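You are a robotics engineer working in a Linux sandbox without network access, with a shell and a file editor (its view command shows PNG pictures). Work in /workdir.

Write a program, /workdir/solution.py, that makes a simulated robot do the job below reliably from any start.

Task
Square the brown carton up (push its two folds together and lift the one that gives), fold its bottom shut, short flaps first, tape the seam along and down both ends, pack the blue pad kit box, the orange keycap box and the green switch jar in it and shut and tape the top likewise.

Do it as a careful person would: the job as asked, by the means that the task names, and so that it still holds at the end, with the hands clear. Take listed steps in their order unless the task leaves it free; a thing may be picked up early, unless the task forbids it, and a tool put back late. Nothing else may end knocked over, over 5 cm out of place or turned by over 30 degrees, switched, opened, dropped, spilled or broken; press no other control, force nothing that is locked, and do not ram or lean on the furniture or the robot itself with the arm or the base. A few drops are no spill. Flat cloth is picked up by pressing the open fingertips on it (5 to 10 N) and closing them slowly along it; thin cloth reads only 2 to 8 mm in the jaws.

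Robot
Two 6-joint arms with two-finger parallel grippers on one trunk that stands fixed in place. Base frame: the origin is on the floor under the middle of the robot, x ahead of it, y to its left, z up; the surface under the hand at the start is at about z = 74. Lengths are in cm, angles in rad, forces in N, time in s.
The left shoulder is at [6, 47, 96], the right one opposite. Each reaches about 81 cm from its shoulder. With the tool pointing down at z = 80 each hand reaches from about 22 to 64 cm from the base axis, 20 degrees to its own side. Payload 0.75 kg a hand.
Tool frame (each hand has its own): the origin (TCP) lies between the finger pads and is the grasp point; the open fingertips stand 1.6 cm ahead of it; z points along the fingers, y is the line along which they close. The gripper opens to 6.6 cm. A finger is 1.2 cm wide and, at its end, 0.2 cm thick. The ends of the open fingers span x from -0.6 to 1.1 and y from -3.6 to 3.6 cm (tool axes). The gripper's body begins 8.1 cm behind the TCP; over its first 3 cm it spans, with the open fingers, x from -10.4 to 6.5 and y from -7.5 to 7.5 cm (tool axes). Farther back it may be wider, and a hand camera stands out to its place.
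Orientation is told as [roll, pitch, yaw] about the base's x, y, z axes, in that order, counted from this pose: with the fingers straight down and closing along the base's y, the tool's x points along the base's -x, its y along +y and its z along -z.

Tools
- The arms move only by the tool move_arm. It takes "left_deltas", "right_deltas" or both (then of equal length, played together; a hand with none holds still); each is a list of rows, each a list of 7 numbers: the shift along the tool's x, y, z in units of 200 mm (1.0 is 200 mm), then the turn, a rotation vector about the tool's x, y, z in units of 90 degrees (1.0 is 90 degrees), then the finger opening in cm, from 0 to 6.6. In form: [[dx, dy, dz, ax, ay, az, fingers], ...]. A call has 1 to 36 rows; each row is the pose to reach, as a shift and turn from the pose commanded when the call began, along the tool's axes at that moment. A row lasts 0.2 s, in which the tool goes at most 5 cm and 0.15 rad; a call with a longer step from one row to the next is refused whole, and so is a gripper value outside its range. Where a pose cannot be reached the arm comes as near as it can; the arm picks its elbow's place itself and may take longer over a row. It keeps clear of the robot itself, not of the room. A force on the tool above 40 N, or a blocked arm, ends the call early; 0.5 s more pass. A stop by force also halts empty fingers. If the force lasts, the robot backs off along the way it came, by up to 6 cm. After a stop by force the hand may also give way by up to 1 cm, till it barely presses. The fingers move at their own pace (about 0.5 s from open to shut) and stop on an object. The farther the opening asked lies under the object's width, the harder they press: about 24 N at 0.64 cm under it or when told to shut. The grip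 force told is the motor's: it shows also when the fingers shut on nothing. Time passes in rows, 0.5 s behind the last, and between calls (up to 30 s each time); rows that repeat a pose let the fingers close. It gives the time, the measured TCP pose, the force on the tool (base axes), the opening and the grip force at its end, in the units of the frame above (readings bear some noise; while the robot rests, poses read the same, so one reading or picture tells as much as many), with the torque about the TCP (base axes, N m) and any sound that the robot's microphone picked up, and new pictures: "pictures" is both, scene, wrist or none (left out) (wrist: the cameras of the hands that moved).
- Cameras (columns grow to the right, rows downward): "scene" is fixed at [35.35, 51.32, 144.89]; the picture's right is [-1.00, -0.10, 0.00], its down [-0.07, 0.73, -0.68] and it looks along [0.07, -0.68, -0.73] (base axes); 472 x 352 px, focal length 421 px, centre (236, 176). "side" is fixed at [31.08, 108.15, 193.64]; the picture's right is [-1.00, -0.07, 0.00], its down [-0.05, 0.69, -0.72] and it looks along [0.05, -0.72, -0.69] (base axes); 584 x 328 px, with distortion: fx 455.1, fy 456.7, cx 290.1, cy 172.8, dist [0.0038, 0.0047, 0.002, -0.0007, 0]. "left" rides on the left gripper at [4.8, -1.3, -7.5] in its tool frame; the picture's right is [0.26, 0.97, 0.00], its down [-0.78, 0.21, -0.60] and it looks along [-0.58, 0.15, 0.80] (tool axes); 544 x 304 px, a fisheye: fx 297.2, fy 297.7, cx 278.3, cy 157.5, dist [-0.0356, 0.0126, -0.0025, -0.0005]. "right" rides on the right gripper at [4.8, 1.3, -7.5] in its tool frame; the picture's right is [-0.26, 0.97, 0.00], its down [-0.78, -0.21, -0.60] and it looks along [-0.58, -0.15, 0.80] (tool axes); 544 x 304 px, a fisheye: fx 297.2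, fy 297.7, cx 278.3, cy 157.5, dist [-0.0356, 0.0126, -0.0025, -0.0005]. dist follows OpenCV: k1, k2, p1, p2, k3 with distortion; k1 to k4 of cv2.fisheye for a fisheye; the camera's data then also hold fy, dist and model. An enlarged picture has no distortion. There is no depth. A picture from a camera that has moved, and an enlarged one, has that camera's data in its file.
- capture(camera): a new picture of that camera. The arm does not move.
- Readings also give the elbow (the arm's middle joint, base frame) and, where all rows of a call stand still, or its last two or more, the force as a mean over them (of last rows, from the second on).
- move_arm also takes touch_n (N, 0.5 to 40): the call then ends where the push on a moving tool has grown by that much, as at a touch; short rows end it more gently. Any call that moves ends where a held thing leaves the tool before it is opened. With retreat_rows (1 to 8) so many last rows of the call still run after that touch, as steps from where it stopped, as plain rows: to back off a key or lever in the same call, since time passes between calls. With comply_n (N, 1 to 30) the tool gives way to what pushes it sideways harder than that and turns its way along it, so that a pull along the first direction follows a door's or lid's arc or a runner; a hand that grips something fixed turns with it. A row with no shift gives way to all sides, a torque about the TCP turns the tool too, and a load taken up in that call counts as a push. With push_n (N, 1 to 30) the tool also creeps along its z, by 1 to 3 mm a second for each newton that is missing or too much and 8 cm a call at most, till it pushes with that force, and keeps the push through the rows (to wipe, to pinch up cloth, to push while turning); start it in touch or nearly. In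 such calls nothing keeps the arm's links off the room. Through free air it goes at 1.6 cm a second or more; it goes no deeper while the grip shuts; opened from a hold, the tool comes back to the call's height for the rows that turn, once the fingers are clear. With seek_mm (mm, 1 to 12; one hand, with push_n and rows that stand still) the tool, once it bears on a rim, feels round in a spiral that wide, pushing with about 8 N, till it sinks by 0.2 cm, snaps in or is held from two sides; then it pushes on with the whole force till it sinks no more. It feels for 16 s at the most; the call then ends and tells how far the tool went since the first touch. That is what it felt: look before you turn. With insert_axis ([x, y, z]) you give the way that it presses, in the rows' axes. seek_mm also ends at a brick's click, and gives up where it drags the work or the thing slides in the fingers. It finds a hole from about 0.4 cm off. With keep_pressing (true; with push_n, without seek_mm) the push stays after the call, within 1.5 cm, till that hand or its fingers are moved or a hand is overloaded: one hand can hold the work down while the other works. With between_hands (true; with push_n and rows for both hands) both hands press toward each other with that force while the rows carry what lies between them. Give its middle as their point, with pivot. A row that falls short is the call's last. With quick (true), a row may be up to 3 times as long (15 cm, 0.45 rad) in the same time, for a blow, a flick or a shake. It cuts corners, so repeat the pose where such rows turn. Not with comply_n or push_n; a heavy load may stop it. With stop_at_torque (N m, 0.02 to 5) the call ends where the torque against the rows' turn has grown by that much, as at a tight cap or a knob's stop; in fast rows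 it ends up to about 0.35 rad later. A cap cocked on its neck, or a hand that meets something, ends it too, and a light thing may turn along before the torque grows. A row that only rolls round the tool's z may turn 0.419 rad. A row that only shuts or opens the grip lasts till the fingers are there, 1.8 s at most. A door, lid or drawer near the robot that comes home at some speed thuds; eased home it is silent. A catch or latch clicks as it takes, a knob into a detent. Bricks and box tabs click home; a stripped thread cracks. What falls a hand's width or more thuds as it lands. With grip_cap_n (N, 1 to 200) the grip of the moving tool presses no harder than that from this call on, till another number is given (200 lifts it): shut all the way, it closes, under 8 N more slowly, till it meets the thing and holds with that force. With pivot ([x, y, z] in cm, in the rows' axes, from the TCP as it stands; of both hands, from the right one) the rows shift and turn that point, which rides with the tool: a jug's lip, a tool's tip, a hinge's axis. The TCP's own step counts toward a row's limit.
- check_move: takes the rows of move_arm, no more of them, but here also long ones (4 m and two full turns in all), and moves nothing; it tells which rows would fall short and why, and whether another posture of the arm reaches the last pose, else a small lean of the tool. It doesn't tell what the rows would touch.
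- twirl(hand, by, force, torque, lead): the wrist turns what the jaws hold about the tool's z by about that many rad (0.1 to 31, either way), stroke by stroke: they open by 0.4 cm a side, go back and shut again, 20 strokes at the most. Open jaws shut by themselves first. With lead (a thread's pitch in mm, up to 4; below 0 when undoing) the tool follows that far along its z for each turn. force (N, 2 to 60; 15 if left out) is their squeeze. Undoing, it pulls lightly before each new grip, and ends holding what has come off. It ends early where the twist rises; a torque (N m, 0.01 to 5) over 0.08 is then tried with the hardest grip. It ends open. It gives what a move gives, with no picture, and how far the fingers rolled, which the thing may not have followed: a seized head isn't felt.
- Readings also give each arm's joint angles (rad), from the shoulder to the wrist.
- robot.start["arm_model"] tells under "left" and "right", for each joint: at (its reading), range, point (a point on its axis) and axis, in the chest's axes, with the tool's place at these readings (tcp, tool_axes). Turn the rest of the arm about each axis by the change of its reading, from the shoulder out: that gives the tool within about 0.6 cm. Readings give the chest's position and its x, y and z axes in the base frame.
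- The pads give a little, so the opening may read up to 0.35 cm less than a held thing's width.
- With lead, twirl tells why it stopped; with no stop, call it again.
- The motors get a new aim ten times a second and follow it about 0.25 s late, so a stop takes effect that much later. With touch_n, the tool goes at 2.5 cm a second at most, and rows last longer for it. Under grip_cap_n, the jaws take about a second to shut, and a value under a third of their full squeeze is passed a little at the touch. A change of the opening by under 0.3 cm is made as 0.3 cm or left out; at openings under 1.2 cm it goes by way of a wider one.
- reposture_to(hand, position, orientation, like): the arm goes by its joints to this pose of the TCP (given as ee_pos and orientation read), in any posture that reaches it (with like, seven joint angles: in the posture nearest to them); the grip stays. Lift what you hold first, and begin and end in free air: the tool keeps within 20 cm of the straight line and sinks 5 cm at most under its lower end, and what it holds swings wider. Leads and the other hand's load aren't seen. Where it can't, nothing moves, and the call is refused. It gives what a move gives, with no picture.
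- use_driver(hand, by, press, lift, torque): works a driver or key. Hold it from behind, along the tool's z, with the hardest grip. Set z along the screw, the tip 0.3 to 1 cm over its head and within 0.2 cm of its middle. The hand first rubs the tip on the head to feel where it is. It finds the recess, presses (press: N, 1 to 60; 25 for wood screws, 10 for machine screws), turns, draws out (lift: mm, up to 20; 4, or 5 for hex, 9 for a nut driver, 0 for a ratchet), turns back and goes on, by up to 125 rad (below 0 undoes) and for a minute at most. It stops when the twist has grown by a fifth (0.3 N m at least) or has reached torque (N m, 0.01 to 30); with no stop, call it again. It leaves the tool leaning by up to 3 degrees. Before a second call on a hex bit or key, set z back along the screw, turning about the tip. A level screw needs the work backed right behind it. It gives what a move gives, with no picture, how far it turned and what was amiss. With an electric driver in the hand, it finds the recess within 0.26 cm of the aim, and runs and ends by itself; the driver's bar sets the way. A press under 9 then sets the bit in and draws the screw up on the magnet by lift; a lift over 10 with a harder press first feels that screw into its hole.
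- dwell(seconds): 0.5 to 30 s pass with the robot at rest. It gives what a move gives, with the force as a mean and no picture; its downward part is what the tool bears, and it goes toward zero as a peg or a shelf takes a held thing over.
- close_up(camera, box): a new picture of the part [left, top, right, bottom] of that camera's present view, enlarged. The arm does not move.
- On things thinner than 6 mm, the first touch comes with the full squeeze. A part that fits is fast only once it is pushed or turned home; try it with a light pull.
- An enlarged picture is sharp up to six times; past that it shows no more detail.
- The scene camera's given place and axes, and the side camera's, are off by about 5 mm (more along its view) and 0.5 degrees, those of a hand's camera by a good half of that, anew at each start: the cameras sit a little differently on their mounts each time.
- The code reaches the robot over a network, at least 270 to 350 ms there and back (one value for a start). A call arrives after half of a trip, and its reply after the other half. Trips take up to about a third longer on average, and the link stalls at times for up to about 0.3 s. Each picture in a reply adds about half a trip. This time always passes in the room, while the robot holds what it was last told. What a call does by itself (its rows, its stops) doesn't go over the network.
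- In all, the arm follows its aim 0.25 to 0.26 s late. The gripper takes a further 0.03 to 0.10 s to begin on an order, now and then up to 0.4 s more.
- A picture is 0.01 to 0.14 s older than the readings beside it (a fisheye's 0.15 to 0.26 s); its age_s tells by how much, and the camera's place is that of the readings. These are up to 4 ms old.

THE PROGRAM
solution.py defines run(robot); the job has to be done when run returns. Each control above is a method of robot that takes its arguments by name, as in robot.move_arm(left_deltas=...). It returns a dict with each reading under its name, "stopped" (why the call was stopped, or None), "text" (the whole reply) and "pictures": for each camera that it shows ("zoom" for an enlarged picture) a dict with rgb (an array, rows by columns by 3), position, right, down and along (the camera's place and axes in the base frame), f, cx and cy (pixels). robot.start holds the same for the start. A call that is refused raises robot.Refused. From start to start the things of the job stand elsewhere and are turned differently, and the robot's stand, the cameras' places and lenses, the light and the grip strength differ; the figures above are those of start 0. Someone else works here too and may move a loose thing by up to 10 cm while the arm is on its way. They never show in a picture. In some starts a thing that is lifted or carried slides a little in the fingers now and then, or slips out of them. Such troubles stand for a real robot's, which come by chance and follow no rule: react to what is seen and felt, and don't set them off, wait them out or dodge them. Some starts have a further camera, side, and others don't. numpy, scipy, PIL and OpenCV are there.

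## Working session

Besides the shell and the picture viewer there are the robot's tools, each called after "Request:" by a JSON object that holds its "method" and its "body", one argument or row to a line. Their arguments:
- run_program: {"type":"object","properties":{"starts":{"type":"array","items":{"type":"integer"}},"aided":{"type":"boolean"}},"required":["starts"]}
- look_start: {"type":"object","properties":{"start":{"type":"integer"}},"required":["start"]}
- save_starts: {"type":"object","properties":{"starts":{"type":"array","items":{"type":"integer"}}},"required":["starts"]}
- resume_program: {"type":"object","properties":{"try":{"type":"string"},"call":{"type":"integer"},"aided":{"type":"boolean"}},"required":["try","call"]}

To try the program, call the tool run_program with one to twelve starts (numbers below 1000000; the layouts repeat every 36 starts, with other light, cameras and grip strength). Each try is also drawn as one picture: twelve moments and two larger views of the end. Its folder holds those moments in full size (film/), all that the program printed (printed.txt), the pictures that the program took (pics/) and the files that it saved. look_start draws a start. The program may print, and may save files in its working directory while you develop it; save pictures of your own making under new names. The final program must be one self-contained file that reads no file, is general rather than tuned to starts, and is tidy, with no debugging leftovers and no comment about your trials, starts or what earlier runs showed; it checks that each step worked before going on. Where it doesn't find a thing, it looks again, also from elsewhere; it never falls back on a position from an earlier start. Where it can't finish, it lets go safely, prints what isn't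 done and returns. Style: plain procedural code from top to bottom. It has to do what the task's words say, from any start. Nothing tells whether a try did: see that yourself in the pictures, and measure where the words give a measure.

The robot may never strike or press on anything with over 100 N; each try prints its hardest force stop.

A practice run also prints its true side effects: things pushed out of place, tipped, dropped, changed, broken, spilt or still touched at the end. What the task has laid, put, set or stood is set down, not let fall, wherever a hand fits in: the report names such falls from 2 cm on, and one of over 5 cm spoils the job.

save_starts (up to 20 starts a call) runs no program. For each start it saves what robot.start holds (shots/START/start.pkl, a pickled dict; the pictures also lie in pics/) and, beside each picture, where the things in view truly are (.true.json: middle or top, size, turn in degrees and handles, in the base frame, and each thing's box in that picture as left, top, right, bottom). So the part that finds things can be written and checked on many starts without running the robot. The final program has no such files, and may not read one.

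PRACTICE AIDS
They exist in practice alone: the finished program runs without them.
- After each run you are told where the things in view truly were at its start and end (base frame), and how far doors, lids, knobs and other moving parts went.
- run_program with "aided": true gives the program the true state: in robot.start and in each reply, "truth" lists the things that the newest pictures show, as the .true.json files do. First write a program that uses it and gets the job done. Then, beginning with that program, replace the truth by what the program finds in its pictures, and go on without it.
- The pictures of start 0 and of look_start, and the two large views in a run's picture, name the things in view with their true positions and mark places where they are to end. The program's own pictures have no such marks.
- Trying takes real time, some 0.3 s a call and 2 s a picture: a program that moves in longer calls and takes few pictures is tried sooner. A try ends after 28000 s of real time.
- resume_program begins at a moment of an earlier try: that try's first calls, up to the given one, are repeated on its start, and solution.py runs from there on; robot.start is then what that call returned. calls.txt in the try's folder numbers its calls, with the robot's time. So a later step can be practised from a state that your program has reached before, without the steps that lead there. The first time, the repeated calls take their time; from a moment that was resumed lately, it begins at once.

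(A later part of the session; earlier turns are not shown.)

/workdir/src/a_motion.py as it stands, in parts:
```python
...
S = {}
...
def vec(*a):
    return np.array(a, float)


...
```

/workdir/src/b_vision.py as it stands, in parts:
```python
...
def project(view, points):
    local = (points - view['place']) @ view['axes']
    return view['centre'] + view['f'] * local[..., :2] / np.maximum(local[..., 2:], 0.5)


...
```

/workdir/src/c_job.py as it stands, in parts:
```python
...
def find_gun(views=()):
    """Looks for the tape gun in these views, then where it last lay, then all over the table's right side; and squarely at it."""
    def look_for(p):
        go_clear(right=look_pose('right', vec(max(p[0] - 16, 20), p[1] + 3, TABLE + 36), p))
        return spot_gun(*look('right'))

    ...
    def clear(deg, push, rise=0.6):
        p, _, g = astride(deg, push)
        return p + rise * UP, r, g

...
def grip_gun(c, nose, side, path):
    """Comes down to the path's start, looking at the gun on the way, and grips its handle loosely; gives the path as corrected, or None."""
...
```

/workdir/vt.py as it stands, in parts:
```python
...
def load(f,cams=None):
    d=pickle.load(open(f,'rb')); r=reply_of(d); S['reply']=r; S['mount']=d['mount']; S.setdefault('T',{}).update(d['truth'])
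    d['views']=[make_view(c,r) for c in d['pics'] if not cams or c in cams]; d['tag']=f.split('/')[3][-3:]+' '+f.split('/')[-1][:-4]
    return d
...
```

```bash
cd /workdir && cat src/a_motion.py; cat src/b_vision.py
```

```text
import cv2
import numpy as np
from scipy.optimize import least_squares
from scipy.spatial import ConvexHull
from scipy.spatial.transform import Rotation as Rot

TABLE = 74.0
OPEN = 6.6
HANDS = ('left', 'right')
SIDE = {'left': 1, 'right': -1}
UP = np.array([0.0, 0.0, 1.0])
DOWN_AXES = np.diag([-1.0, 1.0, -1.0])
LAG = np.array([0.0045, 0.007, 0.008, 0.003, 0.002, 0.002])
LOW = np.array([-3.05, -1.815, 0.035, -3.05, 0.0, -3.05])
HIGH = np.array([3.05, 1.22, 3.1, 3.05, 2.2, 3.05])
REACH = 58.5
HAND_HULL = np.array([(x, y, z) for x in (-6, -11.3) for y in (-2.2, 2.2) for z in (-9.5, -13.8)]
                     + [(x, y, z) for x in (-2, 2) for y in (-7.5, 7.5) for z in (-8.1, -11.3)]
                     + [(6.3, y, z) for y in (-2, 2) for z in (-7.3, -9.4)] + [(0, 0, 1.6)])
LENGTH, WIDTH, WALL, FLAP, BOARD, LID = 22.0, 15.0, 10.1, 7.7, 0.35, 1.0
ITEMS = {'blue pad kit box': (13.0, 5.4, 3.8), 'orange keycap box': (12.0, 4.8, 2.6), 'green switch jar': (5.0, 5.0, 4.5)}
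GUN_GRIP, GUN_ROLL, GUN_ROLLER = np.array([(-5.3, -1.75, 0), (3.55, 0.9, 0), (14.1, -5.0, 0)])
S = {}


class Failed(Exception):
    """A step that could not be done."""


def need(ok, what):
    if not ok:
        raise Failed(what)


# ---------------------------------------------------------------- geometry

def vec(*a):
    return np.array(a, float)


def unit(v):
    v = np.asarray(v, float)
    return v / np.linalg.norm(v)


def at(p, z):
    return vec(p[0], p[1], z)


def sin(deg):
    return np.sin(np.radians(deg))


def cos(deg):
    return np.cos(np.radians(deg))


def tan(deg):
    return np.tan(np.radians(deg))


def way(deg):
    return vec(cos(deg), sin(deg), 0)


def heading(v):
    return np.degrees(np.arctan2(v[1], v[0]))


def wrap(deg, period=360):
    return (deg + period / 2) % period - period / 2


def turn(axis, deg):
    return Rot.from_rotvec(unit(axis) * np.radians(deg)).as_matrix()


def axes(z, x):
    z = unit(z)
    y = unit(np.cross(z, x))
    return np.column_stack([np.cross(y, z), y, z])


def tip(p, r, g=None, y=0.0):
    """The way point that puts the fingers' end, y across from their middle, at p."""
    return p - r @ vec(0.4, y, 1.6), r, g


def blend(a, b, t):
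    return a[0] + t * (b[0] - a[0]), a[1] @ Rot.from_rotvec(t * Rot.from_matrix(a[1].T @ b[1]).as_rotvec()).as_matrix()


def gap(a, b):
    return np.linalg.norm(a[0] - b[0]), Rot.from_matrix(a[1].T @ b[1]).magnitude()


# ---------------------------------------------------------------- arms

def shoulder(hand):
    return vec(6, 47 * SIDE[hand], 96)


def forward(hand, q):
    """The tool's pose at these angles of waist, shoulder, elbow, forearm, wrist and tool."""
    base = Rot.from_euler('Z', -SIDE[hand] * q[0])
    fore = base * Rot.from_euler('Y', q[1] + q[2] - np.pi / 2)
    m = (fore * Rot.from_euler('XYX', [-SIDE[hand] * q[3], q[4], -SIDE[hand] * q[5]])).as_matrix()
    upper = (base * Rot.from_euler('Y', q[1] + 0.196)).apply(vec(0, 0, 30.58))
    return shoulder(hand) + upper + fore.apply(vec(30, 0, 0)) + 20 * m[:, 0], np.column_stack([-m[:, 2], m[:, 1], m[:, 0]])


def stretch(hand, p, r):
    return np.linalg.norm(p - 20 * r[:, 2] - shoulder(hand))


def joints(hand, p, r):
    w = p - 20 * r[:, 2] - shoulder(hand)
    az = np.arctan2(w[1], w[0])
    a, b = 30.58, 30.0
    d = min(np.linalg.norm(w), a + b - 1e-3)
    lean = np.pi / 2 - np.arcsin(unit(w)[2]) - np.arccos((a * a + d * d - b * b) / (2 * a * d))
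    bend = np.pi - np.arccos((a * a + b * b - d * d) / (2 * a * b))
    fore = Rot.from_euler('ZY', [az, lean + bend - np.pi / 2]).as_matrix()
    q = Rot.from_matrix(fore.T @ np.column_stack([r[:, 2], r[:, 1], -r[:, 0]])).as_euler('XYX')
    return vec(-SIDE[hand] * az, lean - 0.196, bend + 0.196, -SIDE[hand] * q[0], q[1], -SIDE[hand] * q[2])


def reachable(hand, p, r, margin=0.1):
    q, hull = joints(hand, p, r), p + HAND_HULL @ r.T
    off_platform = np.all((hull[:, 0] > 21) | (hull[:, 2] > 85))
    return bool(stretch(hand, p, r) <= REACH and off_platform and np.all((q > LOW + margin) & (q < HIGH - margin)))


def within_reach(hand, p, r):
    """The pose, leant toward the arm's shoulder as far as it has to be."""
    axis = np.cross(UP, shoulder(hand) - p)
    return next((p, turn(axis, lean) @ r) for lean in range(0, 41, 2) if stretch(hand, p, turn(axis, lean) @ r) < REACH or lean == 40)


def pose(hand):
    return reading(S['reply'], hand)


def reading(reply, hand):
    return vec(*reply[hand + '_ee_pos']), Rot.from_euler('xyz', reply[hand + '_orientation']).as_matrix() @ DOWN_AXES


def opening(hand):
    return S['reply'][hand + '_opening']


def lead(hand, p, r):
    """The command that brings the soft arm to this pose: each joint is led by the lag of its friction."""
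    q = joints(hand, p, r)
    S['sense'][hand] = np.clip(S['sense'][hand] + (q - joints(hand, *S['aim'][hand])) / 0.003, -1, 1)
    S['aim'][hand] = (p, r)
    a, b = forward(hand, q), forward(hand, q + LAG * S['sense'][hand] + S['bias'][hand])
    S['cmd'][hand] = (p + b[0] - a[0], b[1] @ a[1].T @ r)
    return S['cmd'][hand]


def move(left=None, right=None, step=3.0, spin=0.11, **options):
    """Plays way points (position, axes, opening; None keeps a value) in step; tells why it stopped, if it did."""
    paths = {h: p if isinstance(p, list) else [p] for h, p in zip(HANDS, (left, right)) if p is not None}
    rows = {h: [] for h in paths}
    last = {h: (*S['aim'][h], S['grip'][h]) for h in paths}
    for i in range(max(map(len, paths.values()))):
        goal = {}
        for h, path in paths.items():
            point = (*path[min(i, len(path) - 1)], None)
            goal[h] = tuple(last[h][k] if point[k] is None else point[k] for k in range(3))
        gaps = np.max([gap(last[h], goal[h]) for h in paths], axis=0)
        n = int(max(1, np.ceil(gaps[0] / step - 1e-6), np.ceil(gaps[1] / spin - 1e-6)))
        for h in paths:
            rows[h] += [(*blend(last[h], goal[h], k / n), goal[h][2]) for k in range(1, n + 1)]
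        last = goal
    for i in range(0, max(map(len, rows.values())), 36):
        deltas = {h + '_deltas': [] for h in paths}
        for h in paths:
            p0, r0 = S['cmd'][h]
            for p, r, S['grip'][h] in rows[h][i:i + 36]:
                before, goal = S['cmd'][h], lead(h, p, r)
                p, r = S['cmd'][h] = blend(before, goal, 1 / max(1, *(gap(before, goal) / vec(4.8, 0.146))))
                row = np.r_[r0.T @ (p - p0) / 20, Rot.from_matrix(r0.T @ r).as_rotvec() / (np.pi / 2), S['grip'][h]]
                deltas[h + '_deltas'].append(row.tolist())
        reply = S['reply'] = S['robot'].move_arm(**deltas, **options)
        S['rips'] += reply['text'].count(' rip')
        if reply['stopped'] or 'out of reach' in reply['text']:
            for h in paths:
                S['aim'][h], S['sense'][h] = pose(h), np.zeros(6)
                lead(h, *pose(h))
            return reply['stopped'] or 'out of reach'
    return None


def shifted(hand, by, g=None):
    p, r = S['aim'][hand]
    return p + by, r, g


def fingers(g, hands, **options):
    move(**{h: [(None, None, g)] * 2 for h in hands}, **options)


def wait(seconds):
    while seconds > 0:
        S['reply'] = S['robot'].dwell(seconds=float(np.clip(seconds, 0.5, 30)))
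        seconds -= 30


def swing(hand, p, r, g=None):
    """A path through free air on which the joints turn evenly."""
    a, b = joints(hand, *S['aim'][hand]), joints(hand, p, r)
    return [(*forward(hand, a + t * (b - a)), g) for t in np.linspace(0, 1, 7)[1:]]


def travel(**goals):
    """Goes through free air, and goes on where only the arm's reach has held it back."""
    for _ in range(3):
        stopped = move(**{h: swing(h, *goal) for h, goal in goals.items()}, step=3.8)
        if stopped != 'out of reach' or all(gap(pose(h), goal)[0] < 2 for h, goal in goals.items()):
            break
    return stopped


def reposture(hand, p, r):
    """Goes by the joints; afterwards the commanded pose is known exactly."""
    S['aim'][hand], S['sense'][hand] = (p, r), np.zeros(6)
    p, r = lead(hand, p, r)
    try:
        S['reply'] = S['robot'].reposture_to(hand=hand, position=p.tolist(), like=np.insert(joints(hand, p, r), 2, 0).tolist(),
                                             orientation=Rot.from_matrix(r @ DOWN_AXES).as_euler('xyz').tolist())
    except S['robot'].Refused:
        S['aim'][hand] = pose(hand)
        lead(hand, *pose(hand))


def settle(hands=HANDS):
    """In free air: trims each arm's sag until it rests where it is aimed."""
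    for _ in range(3):
        off = [h for h in hands if gap(pose(h), S['aim'][h])[0] > 0.15]
        if not off:
            return
        for h in off:
            miss = np.clip(joints(h, *S['aim'][h]) - joints(h, *pose(h)), -0.015, 0.015) * vec(1, 1, 1, 0, 1, 0)
            back = miss * S['sense'][h] < 0
            S['bias'][h] = np.clip(S['bias'][h] + np.where(back, 0.5, 0.9) * miss, -0.04, 0.04)
            S['sense'][h] = np.where(back & (abs(miss) > 0.002), np.sign(miss), S['sense'][h])
        move(**{h: (None, None) for h in off})


def held_up(hand):
    """How far the hand is kept above its aim."""
    return pose(hand)[0][2] - S['aim'][hand][0][2]


def bear_down(hands, press, most=3.5):
    """Lowers the hands in small steps until they no longer follow and are kept up by press; tells whether they are."""
    lag = dict.fromkeys(hands, 0.5)
    for _ in range(int(most / 0.25)):
        before = {h: pose(h)[0][2] for h in hands if held_up(h) - lag[h] < press}
        if not before or move(**{h: shifted(h, -0.25 * UP) for h in before}):
            return True
        lag.update({h: held_up(h) for h in before if before[h] - pose(h)[0][2] > 0.13})
    return False


def go_clear(**goals):
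    """Lifts the hands above everything on the table and takes them, open, to these poses."""
    low = {h: within_reach(h, at(S['aim'][h][0], 104), S['aim'][h][1]) for h in goals if S['aim'][h][0][2] < 103}
    if low:
        move(**low)
    travel(**{h: (*goal, OPEN) for h, goal in goals.items()})
    for h in goals:
        reposture(h, *goals[h])


def rest(*hands):
    go_clear(**{h: (vec(27, 30 * SIDE[h] - 3, 108), axes(-UP, way(150 * SIDE[h]))) for h in hands})


def look_pose(hand, eye, target):
    """The pose that has the hand's camera at eye, with the target between its open fingers."""
    place, lens = S['mount'][hand]
    r = axes(target - eye, -UP) @ axes(lens[:, 2] - 0.14 * lens[:, 1], vec(1, 0, 0)).T
    return eye - r @ place, r


def begin(robot):
    S.update(robot=robot, reply=robot.start, cmd={}, aim={}, grip={}, sense={}, mount={}, white={}, items={}, flaws=[], rips=0)
    S['bias'] = dict.fromkeys(HANDS, vec(0, -0.002, -0.006, 0, 0, 0))
    S['error'] = dict.fromkeys(HANDS + ('scene',), np.zeros(6))
    S['doubt'] = dict.fromkeys(HANDS, vec(2.5, 2.5, 2.5, 0.4, 0.4, 0.4)) | {'scene': np.full(6, 0.3)}
    for h in HANDS:
        (p, r), picture = pose(h), robot.start['pictures'][h]
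        S['mount'][h] = (r.T @ (picture['position'] - p), r.T @ np.column_stack([picture[k] for k in ('right', 'down', 'along')]))
    for h in HANDS:
        S['grip'][h] = float(np.clip(opening(h), 0, OPEN))
        reposture(h, pose(h)[0], DOWN_AXES)


# ---------------------------------------------------------------- pictures

BLUR = 0.5
FINGER = np.array([(x, y, z) for z, xs, ys in ((1.8, (-0.4, 1.2), (-0.25, 0.5)), (-5.4, (-2.9, 3.4), (0.3, 3.6))) for x in xs for y in ys])


def ramp(x, zero, one):
    return np.clip((x - zero) / (one - zero), 0, 1)


def project(view, points):
    local = (points - view['place']) @ view['axes']
    return view['centre'] + view['f'] * local[..., :2] / np.maximum(local[..., 2:], 0.5)


def on_plane(view, pixels, z):
    rays = np.concatenate([(pixels - view['centre']) / view['f'], np.ones_like(pixels[..., :1])], -1) @ view['axes'].T
    return view['place'] + rays * (z - view['place'][2]) / np.minimum(rays[..., 2:], -0.02)


def sample(image, pixels):
    if not pixels.size:
        return np.zeros(pixels.shape[:-1] + image.shape[2:])
    flat = np.clip(pixels, -9, 9999).reshape(-1, 2).astype(np.float32)
    rows = np.resize(flat, (len(flat) // 1000 + 1, 1000, 2))
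    values = cv2.remap(image, rows, None, cv2.INTER_LINEAR).reshape(-1, *image.shape[2:])
    return values[:len(flat)].reshape(*pixels.shape[:-1], *image.shape[2:])


def cover(view, parts, scale=1.0):
    """The mask of these convex parts in the view."""
    mask = np.zeros(np.round(np.array(view['seen'].shape) * scale).astype(int), np.uint8)
    for part in parts:
        cv2.fillConvexPoly(mask, cv2.convexHull(np.round(16 * (scale * (project(view, part) + 0.5) - 0.5)).astype(np.int32)), 1, shift=4)
    return mask


def grain(view, parts):
    """The size of a pixel on these parts."""
    return np.linalg.norm(np.vstack(parts).mean(0) - view['place']) / view['f']


def blobs(shows):
    mask = cv2.morphologyEx((shows > 0.5).astype(np.uint8), cv2.MORPH_CLOSE, np.ones((5, 5)))
    return cv2.findContours(mask, cv2.RETR_EXTERNAL, cv2.CHAIN_APPROX_SIMPLE)[0]


def solid(shows):
    """A colour's map with the print inside its patches filled in."""
    shows = shows.astype(np.float32)
    for blob in blobs(shows):
        cv2.fillConvexPoly(shows, cv2.convexHull(blob), 1)
    return shows


def make_view(name, reply):
    """A picture without distortion, its camera, and for each colour a map of where it shows."""
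    picture = reply['pictures'][name]
    rgb, f, centre = picture['rgb'].astype(np.float32), picture['f'], vec(picture['cx'], picture['cy']) - 0.5
    seen = np.ones(rgb.shape[:2], np.float32)
    view = dict(name=name, place=vec(*picture['position']), axes=np.column_stack([picture[k] for k in ('right', 'down', 'along')]), f=f)
    if picture.get('model') == 'fisheye':
        lens = np.array([[f, 0, centre[0]], [0, picture['fy'], centre[1]], [0, 0, 1]])
        centre = vec(360, 200)
        maps = cv2.fisheye.initUndistortRectifyMap(lens, vec(*picture['dist']), np.eye(3), np.array([[f, 0, 360], [0, f, 200], [0, 0, 1.0]]), (720, 400), cv2.CV_32FC1)
        rgb, seen = cv2.remap(rgb, *maps, cv2.INTER_CUBIC, borderMode=cv2.BORDER_REPLICATE).clip(0, 255), cv2.remap(seen, *maps, cv2.INTER_NEAREST)
    view.update(centre=centre, seen=seen, pivot=view['place'], tool=view['axes'], error=S['error'][name], doubt=S['doubt'][name])
    if name in HANDS:
        p, r = reading(reply, name)
        view.update(pivot=p, tool=r)
        seen[cover(view, [p + ((FINGER + (0, reply[name + '_opening'] / 2, 0)) * (1, side, 1)) @ r.T for side in (-1, 1)]) > 0] = 0
    logs = np.log(cv2.GaussianBlur(rgb, (0, 0), 0.8) + 4)
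    light, a, b = logs.mean(2), logs[..., 0] - logs[..., 1], logs[..., 1] - logs[..., 2]
    grey = (seen > 0) & (light > 4.7) & (np.hypot(a, b - 0.05) < 0.18) & (rgb.max(2) < 252)
    if grey.sum() > S['white'].get(name, (0,))[0]:
        S['white'][name] = (grey.sum(), np.median(a[grey]), np.median(b[grey]), np.median(light[grey]))
    _, a0, b0, light0 = S['white'].get(name, (0, 0, 0.05, 5.3))
    a, b, light = a - a0, b - b0, light - light0
    dark = cv2.morphologyEx(((light < -1.05) & (abs(cv2.blur(a, (3, 3))) < 0.13)).astype(np.uint8), cv2.MORPH_OPEN, np.ones((3, 3)))
    red, amber = ramp(a - b, 0.2, 0.4) * ramp(a, 0.3, 0.45), ramp(a, 0.26, 0.34) * ramp(b - a, 0.1, 0.2) * ramp(b, 0.45, 0.6)
    view.update(rgb=cv2.GaussianBlur(rgb, (0, 0), 0.6), light=light, a=a, b=b, clear=seen * (1 - dark), red=red, gun=np.maximum(red, amber),
                tape=np.maximum(ramp(light, -0.8, -1.2), ramp(a, 0.36, 0.48)), any=np.ones_like(a),
                brown=ramp(a, 0.09, 0.18) * ramp(b, 0.1, 0.22) * ramp(a, 0.52, 0.42) * (1 - dark),
                orange=solid(seen * ramp(a, 0.22, 0.32) * ramp(1.2 * a - b, -0.04, 0.03) * ramp(b - 0.45 * a, 0, 0.06)),
                blue=solid(seen * ramp(a, -0.12, -0.26) * ramp(b, 0.02, -0.08)), green=ramp(a, -0.15, -0.3) * ramp(b, 0.1, 0.25))
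    return view


def look(*cameras):
    return [make_view(name, S['reply'] | {'pictures': S['robot'].capture(camera=name)['pictures']}) for name in cameras]


def corrected(view, error):
    """The view with its camera turned about the hand, or itself, and shifted."""
    m = view['tool'] @ Rot.from_rotvec(np.radians(error[:3])).as_matrix() @ view['tool'].T
    return view | dict(axes=m @ view['axes'], place=view['pivot'] + m @ (view['place'] - view['pivot']) + error[3:])


# ---------------------------------------------------------------- fitting a model's edges to pictures

def block(origin, *sides):
    return origin + np.array([(i, j, k) for i in (0, 1) for j in (0, 1) for k in (0, 1)]) @ np.array(sides)


def drum(centre, axis, radius):
    ring = axes(axis, vec(0.6, 0.5, 0.62)) @ np.array([way(a) for a in range(0, 360, 18)]).T
    return np.vstack([centre + radius * ring.T + side * axis / 2 for side in (-1, 1)])


def hidden(view, points, parts, owner=-1):
    """Which points lie behind a part other than their own."""
    rays, behind = points - view['place'], False
    for k, part in enumerate(parts):
        planes = ConvexHull(part).equations
        slope, room = rays @ planes[:, :3].T, -planes[:, :3] @ view['place'] - planes[:, 3]
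        reach = room / np.where(abs(slope) < 1e-9, 1e-9, slope)
        enter, leave = np.where(slope < 0, reach, 0).max(-1), np.where(slope >= 0, reach, 9).min(-1)
        behind |= (owner != k) & (enter < leave) & (enter < 1 - 0.1 / np.linalg.norm(rays, axis=-1))
    return behind


def contours(view, parts, spacing=5):
    """Points on the parts' visible contours: as blends of two corners, with their outward normal, and whether they are on the whole's outline."""
    corners, starts = np.vstack(parts), np.cumsum([0] + [len(part) for part in parts])
    pixels, sides = project(view, corners), []
    for k in range(len(parts)):
        hull = starts[k] + cv2.convexHull(pixels[starts[k]:starts[k + 1]].astype(np.float32), returnPoints=False).ravel()
        sides += [(i, j, k) for i, j in zip(hull, np.roll(hull, -1))]
    sides = np.array(sides)
    spans = pixels[sides[:, 1]] - pixels[sides[:, 0]]
    counts = np.minimum(np.linalg.norm(spans, axis=1) / spacing + 0.6, 60).astype(int)
    side = np.repeat(np.arange(len(sides)), counts)
    t = ((np.arange(len(side)) - (np.cumsum(counts) - counts)[side] + 0.5) / counts[side])[:, None]
    ends, owner, normal = sides[side, :2], sides[side, 2], spans[side, ::-1] * (1, -1) / np.linalg.norm(spans[side], axis=1, keepdims=True)
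    spots = corners[ends[:, 0]] * (1 - t) + corners[ends[:, 1]] * t
    points = project(view, spots)
    keep = (sample(view['clear'], points) > 0.9) & ~hidden(view, spots, parts, owner)
    mask = cover(view, parts)
    outer = sample(mask, points + 2.5 * normal) + sample(mask, points + 5 * normal) == 0
    return dict(ends=ends[keep], t=t[keep], owner=owner[keep], normal=normal[keep], outer=outer[keep], pixels=points[keep])


def match_edges(view, points, colours, reach):
    """For each contour point the best edge along its normal: how far off it is and how sure."""
    steps = np.arange(-reach - 3, reach + 4)
    lines = points['pixels'][:, None] + steps[:, None] * points['normal'][:, None]
    rgb, clear, own = sample(view['rgb'], lines), sample(view['clear'], lines), np.zeros(lines.shape[:2])
    for colour in set(colours):
        mine = np.array(colours)[points['owner']] == colour
        own[mine] = sample(view[colour], lines[mine])
    change = np.linalg.norm(rgb[:, 4:-2] - rgb[:, 2:-4], axis=2)
    sharp = ramp(change / (rgb.mean((1, 2))[:, None] + 30), 0.04, 0.3)
    peak = (change >= np.roll(change, 1, 1)) & (change >= np.roll(change, -1, 1))
    fitting = np.where((points['outer'] & (np.array(colours)[points['owner']] != 'any'))[:, None], ramp(own[:, :-6] - own[:, 6:], 0.1, 0.7), 0.6 * own[:, :-6] * own[:, 6:])
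    sure = sharp * peak * fitting * clear[:, :-6] * clear[:, 6:]
    sure[:, [0, -1]] = 0
    n, best = np.arange(len(sure)), np.argmax(sure * np.exp(-0.7 * (steps[3:-3] / reach) ** 2), axis=1).clip(1, 2 * reach - 1)
    before, top, after = (change[n, best + k] for k in (-1, 0, 1))
    return steps[3:-3][best] + BLUR + ((after - before) / (4 * top - 2 * before - 2 * after + 1e-6)).clip(-0.5, 0.5), sure[n, best]


def best_shift(view, parts, colour, reach):
    """The shift in the picture, by up to reach cm, at which the parts best cover a patch of this colour; and how well they do."""
    inside = cover(view, parts, 0.25).astype(np.float32)
    rim = cv2.dilate(inside, np.ones((7, 7))) - inside
    x, y, w, h = cv2.boundingRect((inside + rim).astype(np.uint8))
    if not w:
        return np.zeros(2), 0.0
    shows = cv2.resize((2 * view[colour] - 1) * view['clear'], inside.shape[::-1], interpolation=cv2.INTER_AREA)
    n = int(reach / grain(view, parts) / 4)
    scores = cv2.matchTemplate(np.pad(shows, n)[y:y + h + 2 * n, x:x + w + 2 * n], (inside - 0.7 * rim)[y:y + h, x:x + w], cv2.TM_CCORR)
    spot = np.unravel_index(scores.argmax(), scores.shape)
    return 4.0 * (vec(*spot[::-1]) - n), scores.max() * (4 * grain(view, parts)) ** 2


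def solve(views, model, state, prior, spread, targets):
    """Least squares over the model's values and each camera's error, so that the contour points come onto their targets."""
    free, n = np.flatnonzero(spread > 0), len(state) - 6 * len(views)

    def residuals(x):
        state[free] = x
        corners, out = np.vstack(model(state[:n])), [(x - prior[free]) / spread[free]]
        for k, (view, (points, goal, weight)) in enumerate(zip(views, targets)):
            moved = corners[points['ends'][:, 0]] * (1 - points['t']) + corners[points['ends'][:, 1]] * points['t']
            miss = np.sum((project(corrected(view, state[n + 6 * k:n + 6 * k + 6]), moved) - goal) * points['normal'], 1)
            out.append(miss * weight)
        return np.concatenate(out)

    state[free] = least_squares(residuals, state[free], x_scale=spread[free], max_nfev=3).x


def fit(views, model, colours, guess, spread, search=0, errors=None, capture=2.0):
    """Moves the model until its contours lie on the pictures' edges. Gives its values, the share of its outline that was found, and the cameras' errors."""
    n = len(guess)
    prior = np.concatenate([guess] + [view['error'] for view in views])
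    spread = np.concatenate([spread] + [view['doubt'] for view in views])
    state = prior.copy() if errors is None else np.concatenate([guess, np.ravel(errors)])
    widest = min(capture / min(grain(view, model(guess)) for view in views), 48)
    for reach in [0] * bool(search) + [r for r in (48, 34, 22, 14, 9, 6) if r < 1.2 * widest] + [4, 3]:
        parts, targets, found, total = model(state[:n]), [], 0, 1e-6
        for view, error in zip(views, state[n:].reshape(-1, 6)):
            view = corrected(view, error)
            points = contours(view, parts)
            if reach:
                off, sure = match_edges(view, points, colours, reach)
                goal, weight = points['pixels'] + off[:, None] * points['normal'], np.sqrt(sure / (1 + (2.5 * off / reach) ** 2)) / (0.6 * reach)
                hits = (sure > 0.2) * (abs(off) < max(1.6, 0.15 / grain(view, parts)))
                found, total = found + np.sum(hits * points['outer']), total + np.sum(points['outer'])
            else:
                shift, score = best_shift(view, parts, colours[0], search)
                goal, weight = points['pixels'] + shift, points['outer'] * (score > 0) / 20
            targets.append((points, goal, weight))
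        solve(views, model, state, prior, spread, targets)
    return state[:n], found / total, state[n:].reshape(-1, 6)


# ---------------------------------------------------------------- the carton

def carton_parts(c, u, w, angle, flaps):
    """Walls and flaps of the carton about its middle; the flaps at its +w end, short ones first, have these angles, those at the other end the last one."""
    n = np.cross(w, u)
    slant = WIDTH * (cos(angle) * u + sin(angle) * n)
    a = c - (LENGTH * u + slant) / 2
    sides = [(a + slant, -slant), (a + LENGTH * u, slant), (a + LENGTH * u + slant, -LENGTH * u), (a, LENGTH * u)]
    walls, upper, lower = [], [], []
    for k, (start, side) in enumerate(sides):
        out, half = unit(np.cross(side, w)), WALL / 2 - BOARD * (k < 2)
        walls.append(block(start - half * w, side, 2 * half * w, BOARD * out))
        start, side = start + 0.3 * unit(side), side - 0.6 * unit(side)
        for parts, end, bend in ((upper, w, flaps[k]), (lower, -w, flaps[4])):
            parts.append(block(start + half * end, side, (FLAP - 0.1 * (k < 2)) * (cos(bend) * end - sin(bend) * out), BOARD * (cos(bend) * out + sin(bend) * end)))
    return walls + upper + lower


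def lying(x):
    """The tube on its front wall: that wall's middle, its direction, and the angle at the left fold."""
    u = way(x[2])
    return carton_parts(at(x, TABLE + BOARD) + WIDTH / 2 * (cos(x[3]) * u + sin(x[3]) * UP), u, np.cross(u, UP), x[3], np.zeros(5))


def standing(x):
    """The carton on end: middle, seam direction, shear, angles of the near, far, left and right flap, and of those below."""
    rise = FLAP if x[8] < 45 else BOARD
    return carton_parts(at(x, TABLE + rise + WALL / 2), way(x[2]), UP, x[3], x[4:])
```

```bash
cd /workdir && cat t62.py t60.py; cat src/b_truth.py | head -80; ls runs | tail -30; ls runs/084*/data 2>/dev/null | head -80
```

```text
from t60 import *
T=[]
for f in sum((sorted(glob.glob('/workdir/runs/'+p)) for p in sys.argv[1:]),[]):
    d,t,fits,b,dt=one(f)
    print(d['tag'],t and (t['centre'],t['yaw'],t['tilt']),[x and (round(x[0]),round(heading(x[2]))) for x in fits])
    T.append((d['pics']['right']['rgb'],d['tag']))
montage(T,4,.6)
from vt import *
import sys
log=print
def one(f,v=False):
    d=pickle.load(open(f,'rb')); S.clear(); S.update(d['S']); d=load(f,['right']); t=d['truth'].get('red tape gun'); DEV['v']=v
    view=d['views'][0]; t0=time.time()
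    g=[np.r_[p,yaw] for p in patches(view,'red',TABLE+5,15,120) for yaw in range(-180,180,10)]
    fits=[see_gun(view,g,9,s) if g else None for s in (0,180,90,-90)]
    ok=[x for x in fits if x]; b=max(ok,key=lambda x:x[0]) if ok else None
    return d,t,fits,b,time.time()-t0
if __name__=='__main__':
    E=[]
    for f in sorted(sum((glob.glob('/workdir/runs/'+p) for p in sys.argv[2:]),[]))[::int(sys.argv[1])]:
        d,t,fits,b,dt=one(f)
        if not t: continue
        m=[x and round(x[0]) for x in fits]
        e=b and np.r_[(b[1]-t['centre'])[:2],wrap(heading(b[2])-t['yaw'])]
        if b and t['tilt']<10 and b[3]==0: E.append(np.r_[e,m[0]-max([k for k in m[1:] if k] or [0]),dt])
        if not b or t['tilt']>10 or b[3] or abs(e[:2]).max()>2: print(d['tag'],'tilt',t['tilt'],m,b and b[3],e)
    E=np.array(E); print(len(E),'mean',E.mean(0),'sd',E.std(0),'min',E.min(0))


# ---------------------------------------------------------------- truth logging (dev)
EDGES = [23,28,18,18,28,18,28,18,18,23,23,19,23,23,28,23,23,23,28,33,19,18,23,18,18,28,18,23,23,18,28,18,18,18,23,23]
def soft(f):
    def g(*a, **k):
        try: return f(*a, **k)
        except Exception as e:
            if S.get('aided'): log('  truth?', f.__name__, repr(e)[:60])
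    return g


def things(cams=('side', 'scene')):
    T = {}
    for cam in cams if S.get('aided') else ():
        if cam == 'side' and not S.get('side', 1): continue
        T.update({t['name']: t for t in S['robot'].capture(camera=cam).get('truth') or []})
    S.setdefault('T', {}).update(T)
    return T


def box_truth(T):
    g = lambda n: T.get('brown carton ' + n)
    us = [s * vec(*g(n)['axis']) for n, s in (('front bottom flap', -1), ('front top flap', 1), ('back bottom flap', 1), ('back top flap', -1)) if g(n)]
    ws = [-vec(*g(n)['axis']) for n in ('left wall', 'back wall', 'right wall') if g(n)]
    u = unit(np.sum(us, 0)); w = unit(ws[0]); n = np.cross(u, w); th = shear(T)
    side = 15 * cos(th) * u + 15 * sin(th) * n
    if 'brown carton' in T: c = vec(*T['brown carton']['centre']) + 0.175 * n + side / 2
    elif g('back wall'): c = vec(*g('back wall')['centre']) - 0.175 * n - side / 2
    elif g('left wall'): c = vec(*g('left wall')['centre']) + 11.175 * u
    else: c = vec(*g('right wall')['centre']) - 11.175 * u
    return c, u, n, w


def shear(T):
    for k, f in (('left wall', 0), ('right wall', 0), ('back wall', 180)):
        if 'brown carton ' + k in T: return abs(f - T['brown carton ' + k]['now'])


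def flap_truth(T, f):
    c, u, n, w = box_truth(T); end = 'bottom' if w[2] < 0 else 'top'; s = np.sign(u @ f); t = np.sign(n @ np.cross(UP, f))
    names = ['left', 'right'][::int(s)] + ['back', 'front'][::int(t)]
    return np.array([(T.get(k) or S['T'].get(k) or {'now': 0})['now'] for k in (f'brown carton {x} {end} flap' for x in names)], float)


@soft
def flap_note(step, place):
    """Where the outer fingertips are on the real carton: inward of the hinge, along the hinge, above it."""
    if not S.get('aided'): return log('  ', [round(v[0]) for v in step.values()], *[pose(h)[0] - S['aim'][h][0] for h in step], [opening(h) for h in step])
    c0, f0, top, long = place
    T = things(); c, u, n, w = box_truth(T); f = way(heading(f0) + wrap(heading(u) - heading(f0), 180)); l = np.cross(UP, f)
    end = 'bottom' if w[2] < 0 else 'top'
    s = f"   {[round(v[0]) for v in step.values()]} dc=({(c - c0) @ f0:.1f},{(c - c0) @ np.cross(UP, f0):.1f}) daz={heading(f) - heading(f0):.0f} sh={shear(T):.0f}" + (f' tip={np.degrees(np.arccos(abs(w[2]))):.0f}' if abs(w[2]) < .999 else '')
    for h in step:
        inward = -SIDE[h] * l if long else SIDE[h] * f
        k = min((k for k in T if k.endswith(end + ' flap') and (k.split()[2] in ('front', 'back')) == long), key=lambda k: (vec(*T[k]['centre']) - c) @ inward, default=None)
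        p, r = pose(h); e = p - S['aim'][h][0]
        q = p + r @ vec(0.4, -np.sign(r[:, 1] @ inward) * opening(h) / 2, 1.6) - (at(c, top - BOARD * (1 if long else 2)) - (WIDTH if long else LENGTH) / 2 * inward)
        x, z = q @ inward, q[2]
        s += f" | {h[0]} {T[k]['now'] if k else 999:.0f} tip r={np.hypot(x, z):.1f} a={np.degrees(np.arctan2(x, z)):.0f} s={q @ np.cross(UP, inward):.1f} e=({e @ inward:.1f},{e @ np.cross(UP, inward):.1f},{e[2]:.1f}) o={opening(h):.1f}"
    log(s)


def note(name, pic=None, half=22):
    T = things(); s = f"{name}: t={S['reply']['clock']:.0f} "
    try:
        c, u, n, w = box_truth(T); s += f"c={c} az={heading(u):.0f} w={w} "
    except Exception: c = vec(36, -5, 85)
    for k, t in sorted(T.items()):
        if 'now' in t and ('flap' in k and abs(t['now']) > 2 or 'left wall' in k):
            x = k.split()[2:]; s += f"{x[0][:2]}{x[1][0].upper()}={t['now']:.0f} "
    if T: log(s)
    if pic: zoom(name, c + 3 * UP if pic is True else pic, half, 'side')


def look(*cams):
    import sys
    R = [S['robot'].capture(camera=cam) for cam in cams]; pics = {cam: r['pictures'][cam] for cam, r in zip(cams, R)}
    T = DEV['T'] = {t['name']: t for r in R for t in r.get('truth') or []} | things()
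    fr = sys._getframe(1); name = fr.f_code.co_name
081_start150
082_start158
082_start159
082_start160
082_start161
082_start162
082_start163
082_start164
082_start165
082_start166
082_start167
082_start168
082_start169
083_start165
083_start169
083_start170
083_start171
083_start172
083_start173
083_start174
083_start175
083_start176
083_start177
083_start178
083_start179
084_start165
084_start170
084_start172
084_start173
084_start176
runs/084_start165/data:
01_find_tube.pkl
02_survey.pkl
03_survey.pkl
04_look_for.pkl
05_grip_gun.pkl
06_grip_gun.pkl
07_look_for.pkl
08_look_for.pkl
09_look_for.pkl
10_look_for.pkl
11_look_for.pkl
12_look_for.pkl
13_look_for.pkl
14_look_for.pkl
15_look_for.pkl
16_look_for.pkl
17_look_for.pkl
18_look_for.pkl
19_grip_gun.pkl
20_grip_gun.pkl
21_look_for.pkl
22_look_for.pkl
23_look_for.pkl
24_look_for.pkl
25_look_for.pkl
26_grip_gun.pkl
27_grip_gun.pkl
28_look_for.pkl
29_look_for.pkl
30_look_for.pkl
31_look_for.pkl
32_look_for.pkl
33_grip_gun.pkl
34_grip_gun.pkl
35_look_for.pkl
36_grip_gun.pkl
37_grip_gun.pkl
38_look_for.pkl
39_look_for.pkl
40_grip_gun.pkl
41_grip_gun.pkl
42_look_for.pkl
43_look_for.pkl
44_look_for.pkl
45_look_for.pkl
46_look_for.pkl
47_look_for.pkl
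48_look_for.pkl
49_look_for.pkl
50_look_for.pkl
51_look_for.pkl
52_look_for.pkl
53_look_for.pkl
54_look_for.pkl
55_look_for.pkl
56_look_for.pkl
57_look_for.pkl

runs/084_start170/data:
01_find_tube.pkl
02_survey.pkl
03_survey.pkl
04_look_for.pkl
05_grip_gun.pkl
06_grip_gun.pkl
07_look_for.pkl
08_look_for.pkl
09_look_for.pkl
10_look_for.pkl
11_grip_gun.pkl
12_grip_gun.pkl
13_look_for.pkl
14_grip_gun.pkl
15_grip_gun.pkl
16_look_for.pkl
17_look_for.pkl
18_grip_gun.pkl
19_grip_gun.pkl
20_look_for.pkl
```

```bash
cd /workdir && export OMP_NUM_THREADS=1 OPENBLAS_NUM_THREADS=1 && cat vt.py && cat > t63.py <<'E'
from vt import *
for f in sorted(glob.glob('/workdir/runs/08[34]*/data/*look_for.pkl')+glob.glob('/workdir/runs/08[34]*/data/*grip_gun.pkl')+glob.glob('/workdir/runs/08[0-3]*/data/*find_gun.pkl')):
    d=pickle.load(open(f,'rb')); t=d['truth'].get('red tape gun')
    if t and t['tilt']>20:
        S.clear(); S.update(d['S']); d=load(f,['right']); v=d['views'][0]
        print(f[14:], t['centre'], t['yaw'], t['tilt'], np.round(project(v, vec(*t['centre']))))
E
python3 t63.py
```

```text
# offline vision test helpers
import sys,glob,pickle,time,os
from dm import montage
src=''.join(open(f'/workdir/src/{p}.py').read() for p in ('a_motion','b_vision','b_find','c_job') if os.path.exists(f'/workdir/src/{p}.py'))
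exec(compile(src,'lib','exec'))
np.set_printoptions(precision=1,suppress=True,linewidth=200)
DOUBT={'scene':np.full(6,.3),'left':vec(2.5,2.5,2.5,.4,.4,.4),'right':vec(2.5,2.5,2.5,.4,.4,.4)}; DEV={}
_t=open('/workdir/src/b_truth.py').read()
import re
for fn in ('box_truth','shear','flap_truth'): exec(re.search(r'def %s\(.*?\n\n\n'%fn,_t,re.S).group(0))
def runs(pat='06[45]_*'): return sorted(glob.glob('/workdir/runs/'+pat))
def files(run,pat): return sorted(glob.glob(f'{run}/data/*_{pat}.pkl'),key=lambda f:int(f.split('/')[-1].split('_')[0]))
def reply_of(d):
    r={'pictures':d['pics']}
    for h in HANDS:
        p,R=d['pose'][h]; r[h+'_ee_pos']=p; r[h+'_orientation']=Rot.from_matrix(R@DOWN_AXES).as_euler('xyz'); r[h+'_opening']=d['opening'][h]
    return r
def load(f,cams=None):
    d=pickle.load(open(f,'rb')); r=reply_of(d); S['reply']=r; S['mount']=d['mount']; S.setdefault('T',{}).update(d['truth'])
    d['views']=[make_view(c,r) for c in d['pics'] if not cams or c in cams]; d['tag']=f.split('/')[3][-3:]+' '+f.split('/')[-1][:-4]
    return d
def fresh(run):
    S.clear(); S.update(white={},T={},error={k:np.zeros(6) for k in DOUBT},doubt=dict(DOUBT))
    for f in files(run,'survey?'): load(f)
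def draw(view,parts,colours=None,bg=None,crop=True):
    im=(view['rgb'] if bg is None else np.dstack([view[bg]*255]*3)).astype(np.uint8).copy(); im[view['clear']<.5]=(im[view['clear']<.5]*.5+np.array([0,0,70])).astype(np.uint8)
    im=cv2.resize(im,None,fx=2,fy=2); P=contours(view,parts); off,sure=match_edges(view,P,colours or ['brown']*len(parts),3)
    for p,o,s,k in zip(P['pixels'],P['outer'],sure,off): cv2.circle(im,tuple(np.round(p*2+.5).astype(int)),2,((0,255,0) if o else (0,200,255)) if s>.2 and abs(k)<1.6 else ((255,0,0) if o else (255,0,255)),-1)
    if crop and len(P['pixels']):
        m=((P['pixels'].min(0)+P['pixels'].max(0))).astype(int); h=max(int(np.ptp(P['pixels'],axis=0).max())+30,60)
        im=cv2.resize(cv2.getRectSubPix(im,(2*h,2*h),tuple(m.astype(float))),(400,400),interpolation=cv2.INTER_AREA)
    return im
def true_carton(d):
    T=d['truth']; c,u,n,w=box_truth(T); th=shear(T)
    if abs(w[2])<.5: return lying,np.r_[(c-7.5*cos(th)*u)[:2],heading(u),th]
    f=way(-14+wrap(heading(u)+14,180)); sh=th if np.cross(u,n)[2]>0 else 180-th
    return standing,np.r_[c[:2],heading(f),sh,flap_truth(T,f),0 if w[2]<0 else 90]
def true_gun(d,f):
    g=d['truth'].get('red tape gun'); l=np.cross(UP,f); F=np.column_stack([f,l,UP]); e=F.T@(vec(*g['handles'][0])-vec(*g['centre']))
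    le=np.degrees(np.arctan2(-e[0],e[2]))-10.6; side=np.degrees(np.arcsin(e[1]/9.35))
    return vec(*g['centre']),F@turn((1,0,0),-side)@turn((0,1,0),-le)@np.array([[0,1,0],[0,0,-1],[-1,0,0.]]),le,side
def calib(run):
    fresh(run); d=load(files(run,'tube')[0]); m,tr=true_carton(d); x,sh,E=fit(d['views'],m,BROWN,tr,vec(8,8,12,10),4); learn(d['views'],E)
def reload(f,cams=None):
    d=pickle.load(open(f,'rb')); S.update({k:(dict(v) if isinstance(v,dict) else v) for k,v in d['S'].items() if v is not None}); S['gun']=d['gun']; return load(f,cams)
def nth(run,n): return glob.glob(f'/workdir/runs/{run}/data/{n:02d}_*.pkl')[0]
082_start169/data/37_find_gun.pkl [42.7, -58.4, 78.9] 6.0 90 [258. 100.]
082_start169/data/38_find_gun.pkl [42.7, -58.4, 78.9] 6.0 90 [312. 192.]
082_start169/data/39_find_gun.pkl [42.7, -58.4, 78.9] 6.0 90 [181. 137.]
082_start169/data/41_find_gun.pkl [42.7, -58.4, 78.9] 6.0 90 [372. 175.]
082_start169/data/42_find_gun.pkl [42.7, -58.4, 78.9] 6.0 90 [312. 188.]
082_start169/data/43_find_gun.pkl [42.7, -58.4, 78.9] 6.0 90 [181. 135.]
082_start169/data/45_find_gun.pkl [42.7, -58.4, 78.9] 6.0 90 [371. 175.]
082_start169/data/46_find_gun.pkl [42.7, -58.4, 78.9] 6.0 90 [312. 188.]
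082_start169/data/47_find_gun.pkl [42.7, -58.4, 78.9] 6.0 90 [179. 136.]
083_start177/data/89_find_gun.pkl [30.6, -34.4, 76.7] 123.0 175 [535. -59.]
083_start177/data/90_find_gun.pkl [30.4, -34.5, 76.8] 122.0 174 [469. -49.]
083_start177/data/91_find_gun.pkl [30.5, -34.5, 76.7] 122.0 176 [ 324. -170.]
083_start177/data/92_find_gun.pkl [30.5, -34.5, 76.7] 122.0 176 [310.  92.]
083_start177/data/93_find_gun.pkl [30.5, -34.5, 76.7] 122.0 176 [ 603. -226.]
084_start165/data/07_look_for.pkl [52.7, -34.7, 76.8] -102.0 174 [487. 204.]
084_start165/data/08_look_for.pkl [52.7, -34.6, 76.7] -102.0 176 [511. 162.]
084_start165/data/09_look_for.pkl [53.0, -34.6, 76.7] -101.0 175 [578. 232.]
084_start165/data/10_look_for.pkl [53.2, -34.6, 76.7] -101.0 175 [477. 295.]
084_start165/data/11_look_for.pkl [53.2, -34.5, 76.7] -100.0 176 [389. 223.]
084_start165/data/12_look_for.pkl [53.6, -34.5, 76.7] -99.0 175 [188. 185.]
084_start165/data/13_look_for.pkl [53.7, -34.4, 76.7] -98.0 176 [192. 185.]
084_start165/data/14_look_for.pkl [53.8, -34.4, 76.7] -97.0 176 [517. 172.]
084_start165/data/15_look_for.pkl [54.2, -34.4, 76.7] -97.0 175 [583. 237.]
084_start165/data/16_look_for.pkl [54.3, -34.3, 76.7] -96.0 174 [484. 304.]
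084_start165/data/17_look_for.pkl [54.3, -34.2, 76.7] -96.0 176 [394. 228.]
084_start165/data/18_look_for.pkl [54.6, -34.1, 76.7] -95.0 176 [199. 192.]
084_start165/data/19_grip_gun.pkl [55.1, -34.1, 76.7] -93.0 175 [338. 211.]
084_start165/data/20_grip_gun.pkl [55.2, -34.0, 76.7] -93.0 175 [363. 270.]
084_start165/data/21_look_for.pkl [38.7, -46.5, 76.7] 14.0 176 [378. 170.]
084_start165/data/22_look_for.pkl [38.5, -46.3, 76.7] 13.0 176 [386. 102.]
084_start165/data/23_look_for.pkl [38.3, -45.9, 76.7] 13.0 175 [451. 193.]
084_start165/data/24_look_for.pkl [38.2, -45.8, 76.7] 12.0 176 [347. 268.]
084_start165/data/25_look_for.pkl [37.9, -45.3, 76.7] 12.0 176 [507. 150.]
084_start165/data/26_grip_gun.pkl [37.8, -45.0, 76.7] 11.0 175 [405. 228.]
084_start165/data/27_grip_gun.pkl [37.7, -44.8, 76.7] 11.0 175 [393. 296.]
084_start165/data/28_look_for.pkl [31.2, -41.7, 76.7] 128.0 176 [376.  69.]
084_start165/data/29_look_for.pkl [31.2, -41.7, 76.7] 128.0 176 [495.  -1.]
084_start165/data/30_look_for.pkl [31.2, -41.7, 76.7] 128.0 176 [366. 163.]
084_start165/data/31_look_for.pkl [31.2, -41.7, 76.7] 128.0 176 [402.  14.]
084_start165/data/32_look_for.pkl [31.2, -41.7, 76.7] 128.0 176 [371. 159.]
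084_start165/data/33_grip_gun.pkl [31.2, -41.7, 76.7] 128.0 176 [ 351. -266.]
084_start165/data/34_grip_gun.pkl [31.2, -41.7, 76.7] 128.0 176 [ 329. -475.]
084_start165/data/42_look_for.pkl [35.7, -66.9, 78.9] 56.0 90 [228. 217.]
084_start165/data/43_look_for.pkl [35.7, -66.9, 78.9] 56.0 90 [210. 178.]
084_start165/data/44_look_for.pkl [35.7, -66.9, 78.9] 56.0 90 [371. 159.]
084_start165/data/45_look_for.pkl [35.7, -66.9, 78.9] 56.0 90 [365. 178.]
084_start165/data/46_look_for.pkl [40.5, -70.8, 78.9] 40.0 90 [355. 223.]
084_start165/data/47_look_for.pkl [40.5, -70.8, 78.9] 40.0 90 [367. 165.]
084_start165/data/48_look_for.pkl [45.4, -77.2, 78.9] 24.0 90 [336. 223.]
084_start165/data/49_look_for.pkl [45.4, -77.2, 78.9] 24.0 90 [367. 179.]
084_start165/data/50_look_for.pkl [47.9, -80.6, 78.9] 10.0 90 [350. 208.]
084_start165/data/51_look_for.pkl [47.9, -80.6, 78.9] 10.0 90 [191. 290.]
084_start165/data/56_look_for.pkl [47.9, -80.6, 78.9] 10.0 90 [247. 219.]
084_start170/data/07_look_for.pkl [44.9, -30.9, 76.9] -67.0 180 [496. 151.]
084_start170/data/08_look_for.pkl [44.9, -30.9, 76.9] -67.0 180 [532.  92.]
084_start170/data/10_look_for.pkl [44.9, -30.9, 76.9] -67.0 180 [368. 156.]
084_start170/data/11_grip_gun.pkl [44.9, -30.9, 76.9] -67.0 180 [ 323. -177.]
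084_start170/data/12_grip_gun.pkl [44.9, -30.9, 76.9] -67.0 180 [ 315. -320.]
084_start172/data/36_look_for.pkl [37.1, -50.4, 78.9] 155.0 90 [303. 172.]
084_start172/data/37_look_for.pkl [37.1, -50.4, 78.9] 155.0 90 [353. 117.]
084_start172/data/38_look_for.pkl [37.1, -50.4, 78.9] 155.0 90 [370. 181.]
084_start172/data/39_look_for.pkl [37.1, -50.4, 78.9] 155.0 90 [362. 194.]
084_start172/data/40_look_for.pkl [40.4, -45.5, 78.9] 136.0 90 [415. 195.]
084_start172/data/41_look_for.pkl [40.4, -45.5, 78.9] 136.0 90 [364. 179.]
084_start172/data/42_look_for.pkl [45.0, -41.8, 78.9] 121.0 90 [414. 191.]
084_start172/data/43_look_for.pkl [45.0, -41.8, 78.9] 121.0 90 [365. 184.]
084_start172/data/44_look_for.pkl [50.3, -39.1, 78.9] 105.0 90 [407. 203.]
084_start172/data/45_look_for.pkl [50.3, -39.1, 78.9] 105.0 90 [353. 164.]
084_start172/data/46_look_for.pkl [56.2, -38.4, 78.9] 90.0 90 [393. 216.]
084_start172/data/47_look_for.pkl [56.2, -38.4, 78.9] 90.0 90 [361. 168.]
084_start172/data/48_look_for.pkl [62.0, -38.8, 78.9] 82.0 90 [388. 220.]
084_start172/data/49_look_for.pkl [62.0, -38.8, 78.9] 82.0 90 [363. 161.]
084_start172/data/50_look_for.pkl [66.2, -39.5, 79.3] 71.0 59 [381. 213.]
084_start172/data/51_look_for.pkl [66.2, -39.5, 79.3] 71.0 59 [369. 176.]
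084_start172/data/52_grip_gun.pkl [66.2, -39.5, 79.3] 71.0 59 [296. -29.]
084_start172/data/53_look_for.pkl [66.2, -39.5, 79.3] 71.0 59 [370. 179.]
084_start172/data/54_grip_gun.pkl [66.2, -39.5, 79.3] 71.0 59 [295. -39.]
084_start172/data/55_look_for.pkl [66.2, -39.5, 79.3] 71.0 59 [369. 180.]
084_start176/data/07_look_for.pkl [42.8, -18.8, 77.8] -33.0 178 [557.  94.]
084_start176/data/08_look_for.pkl [42.8, -18.8, 77.8] -33.0 178 [353. 301.]
084_start176/data/09_look_for.pkl [42.8, -18.8, 77.8] -33.0 178 [353. 298.]
084_start176/data/10_look_for.pkl [42.8, -18.8, 77.8] -33.0 178 [649.  11.]
084_start176/data/11_look_for.pkl [42.8, -18.8, 77.8] -33.0 178 [689.  82.]
084_start176/data/12_look_for.pkl [42.8, -18.8, 77.8] -33.0 178 [375. 306.]
084_start176/data/13_look_for.pkl [42.8, -18.8, 77.8] -33.0 178 [378. 305.]
084_start176/data/14_look_for.pkl [42.8, -18.8, 77.8] -33.0 178 [652.  19.]
084_start176/data/15_look_for.pkl [42.8, -18.8, 77.8] -33.0 178 [689.  84.]
084_start176/data/16_look_for.pkl [42.8, -18.8, 77.8] -33.0 178 [378. 303.]
084_start176/data/17_look_for.pkl [42.8, -18.8, 77.8] -33.0 178 [377. 306.]
084_start176/data/18_look_for.pkl [42.8, -18.8, 77.8] -33.0 178 [652.  14.]
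084_start176/data/19_look_for.pkl [42.8, -18.8, 77.8] -33.0 178 [691.  82.]
084_start176/data/20_look_for.pkl [42.8, -18.8, 77.8] -33.0 178 [379. 306.]
084_start176/data/21_grip_gun.pkl [42.8, -18.8, 77.8] -33.0 178 [ 396. -182.]
084_start176/data/22_grip_gun.pkl [42.8, -18.8, 77.8] -33.0 178 [ 340. -265.]
```

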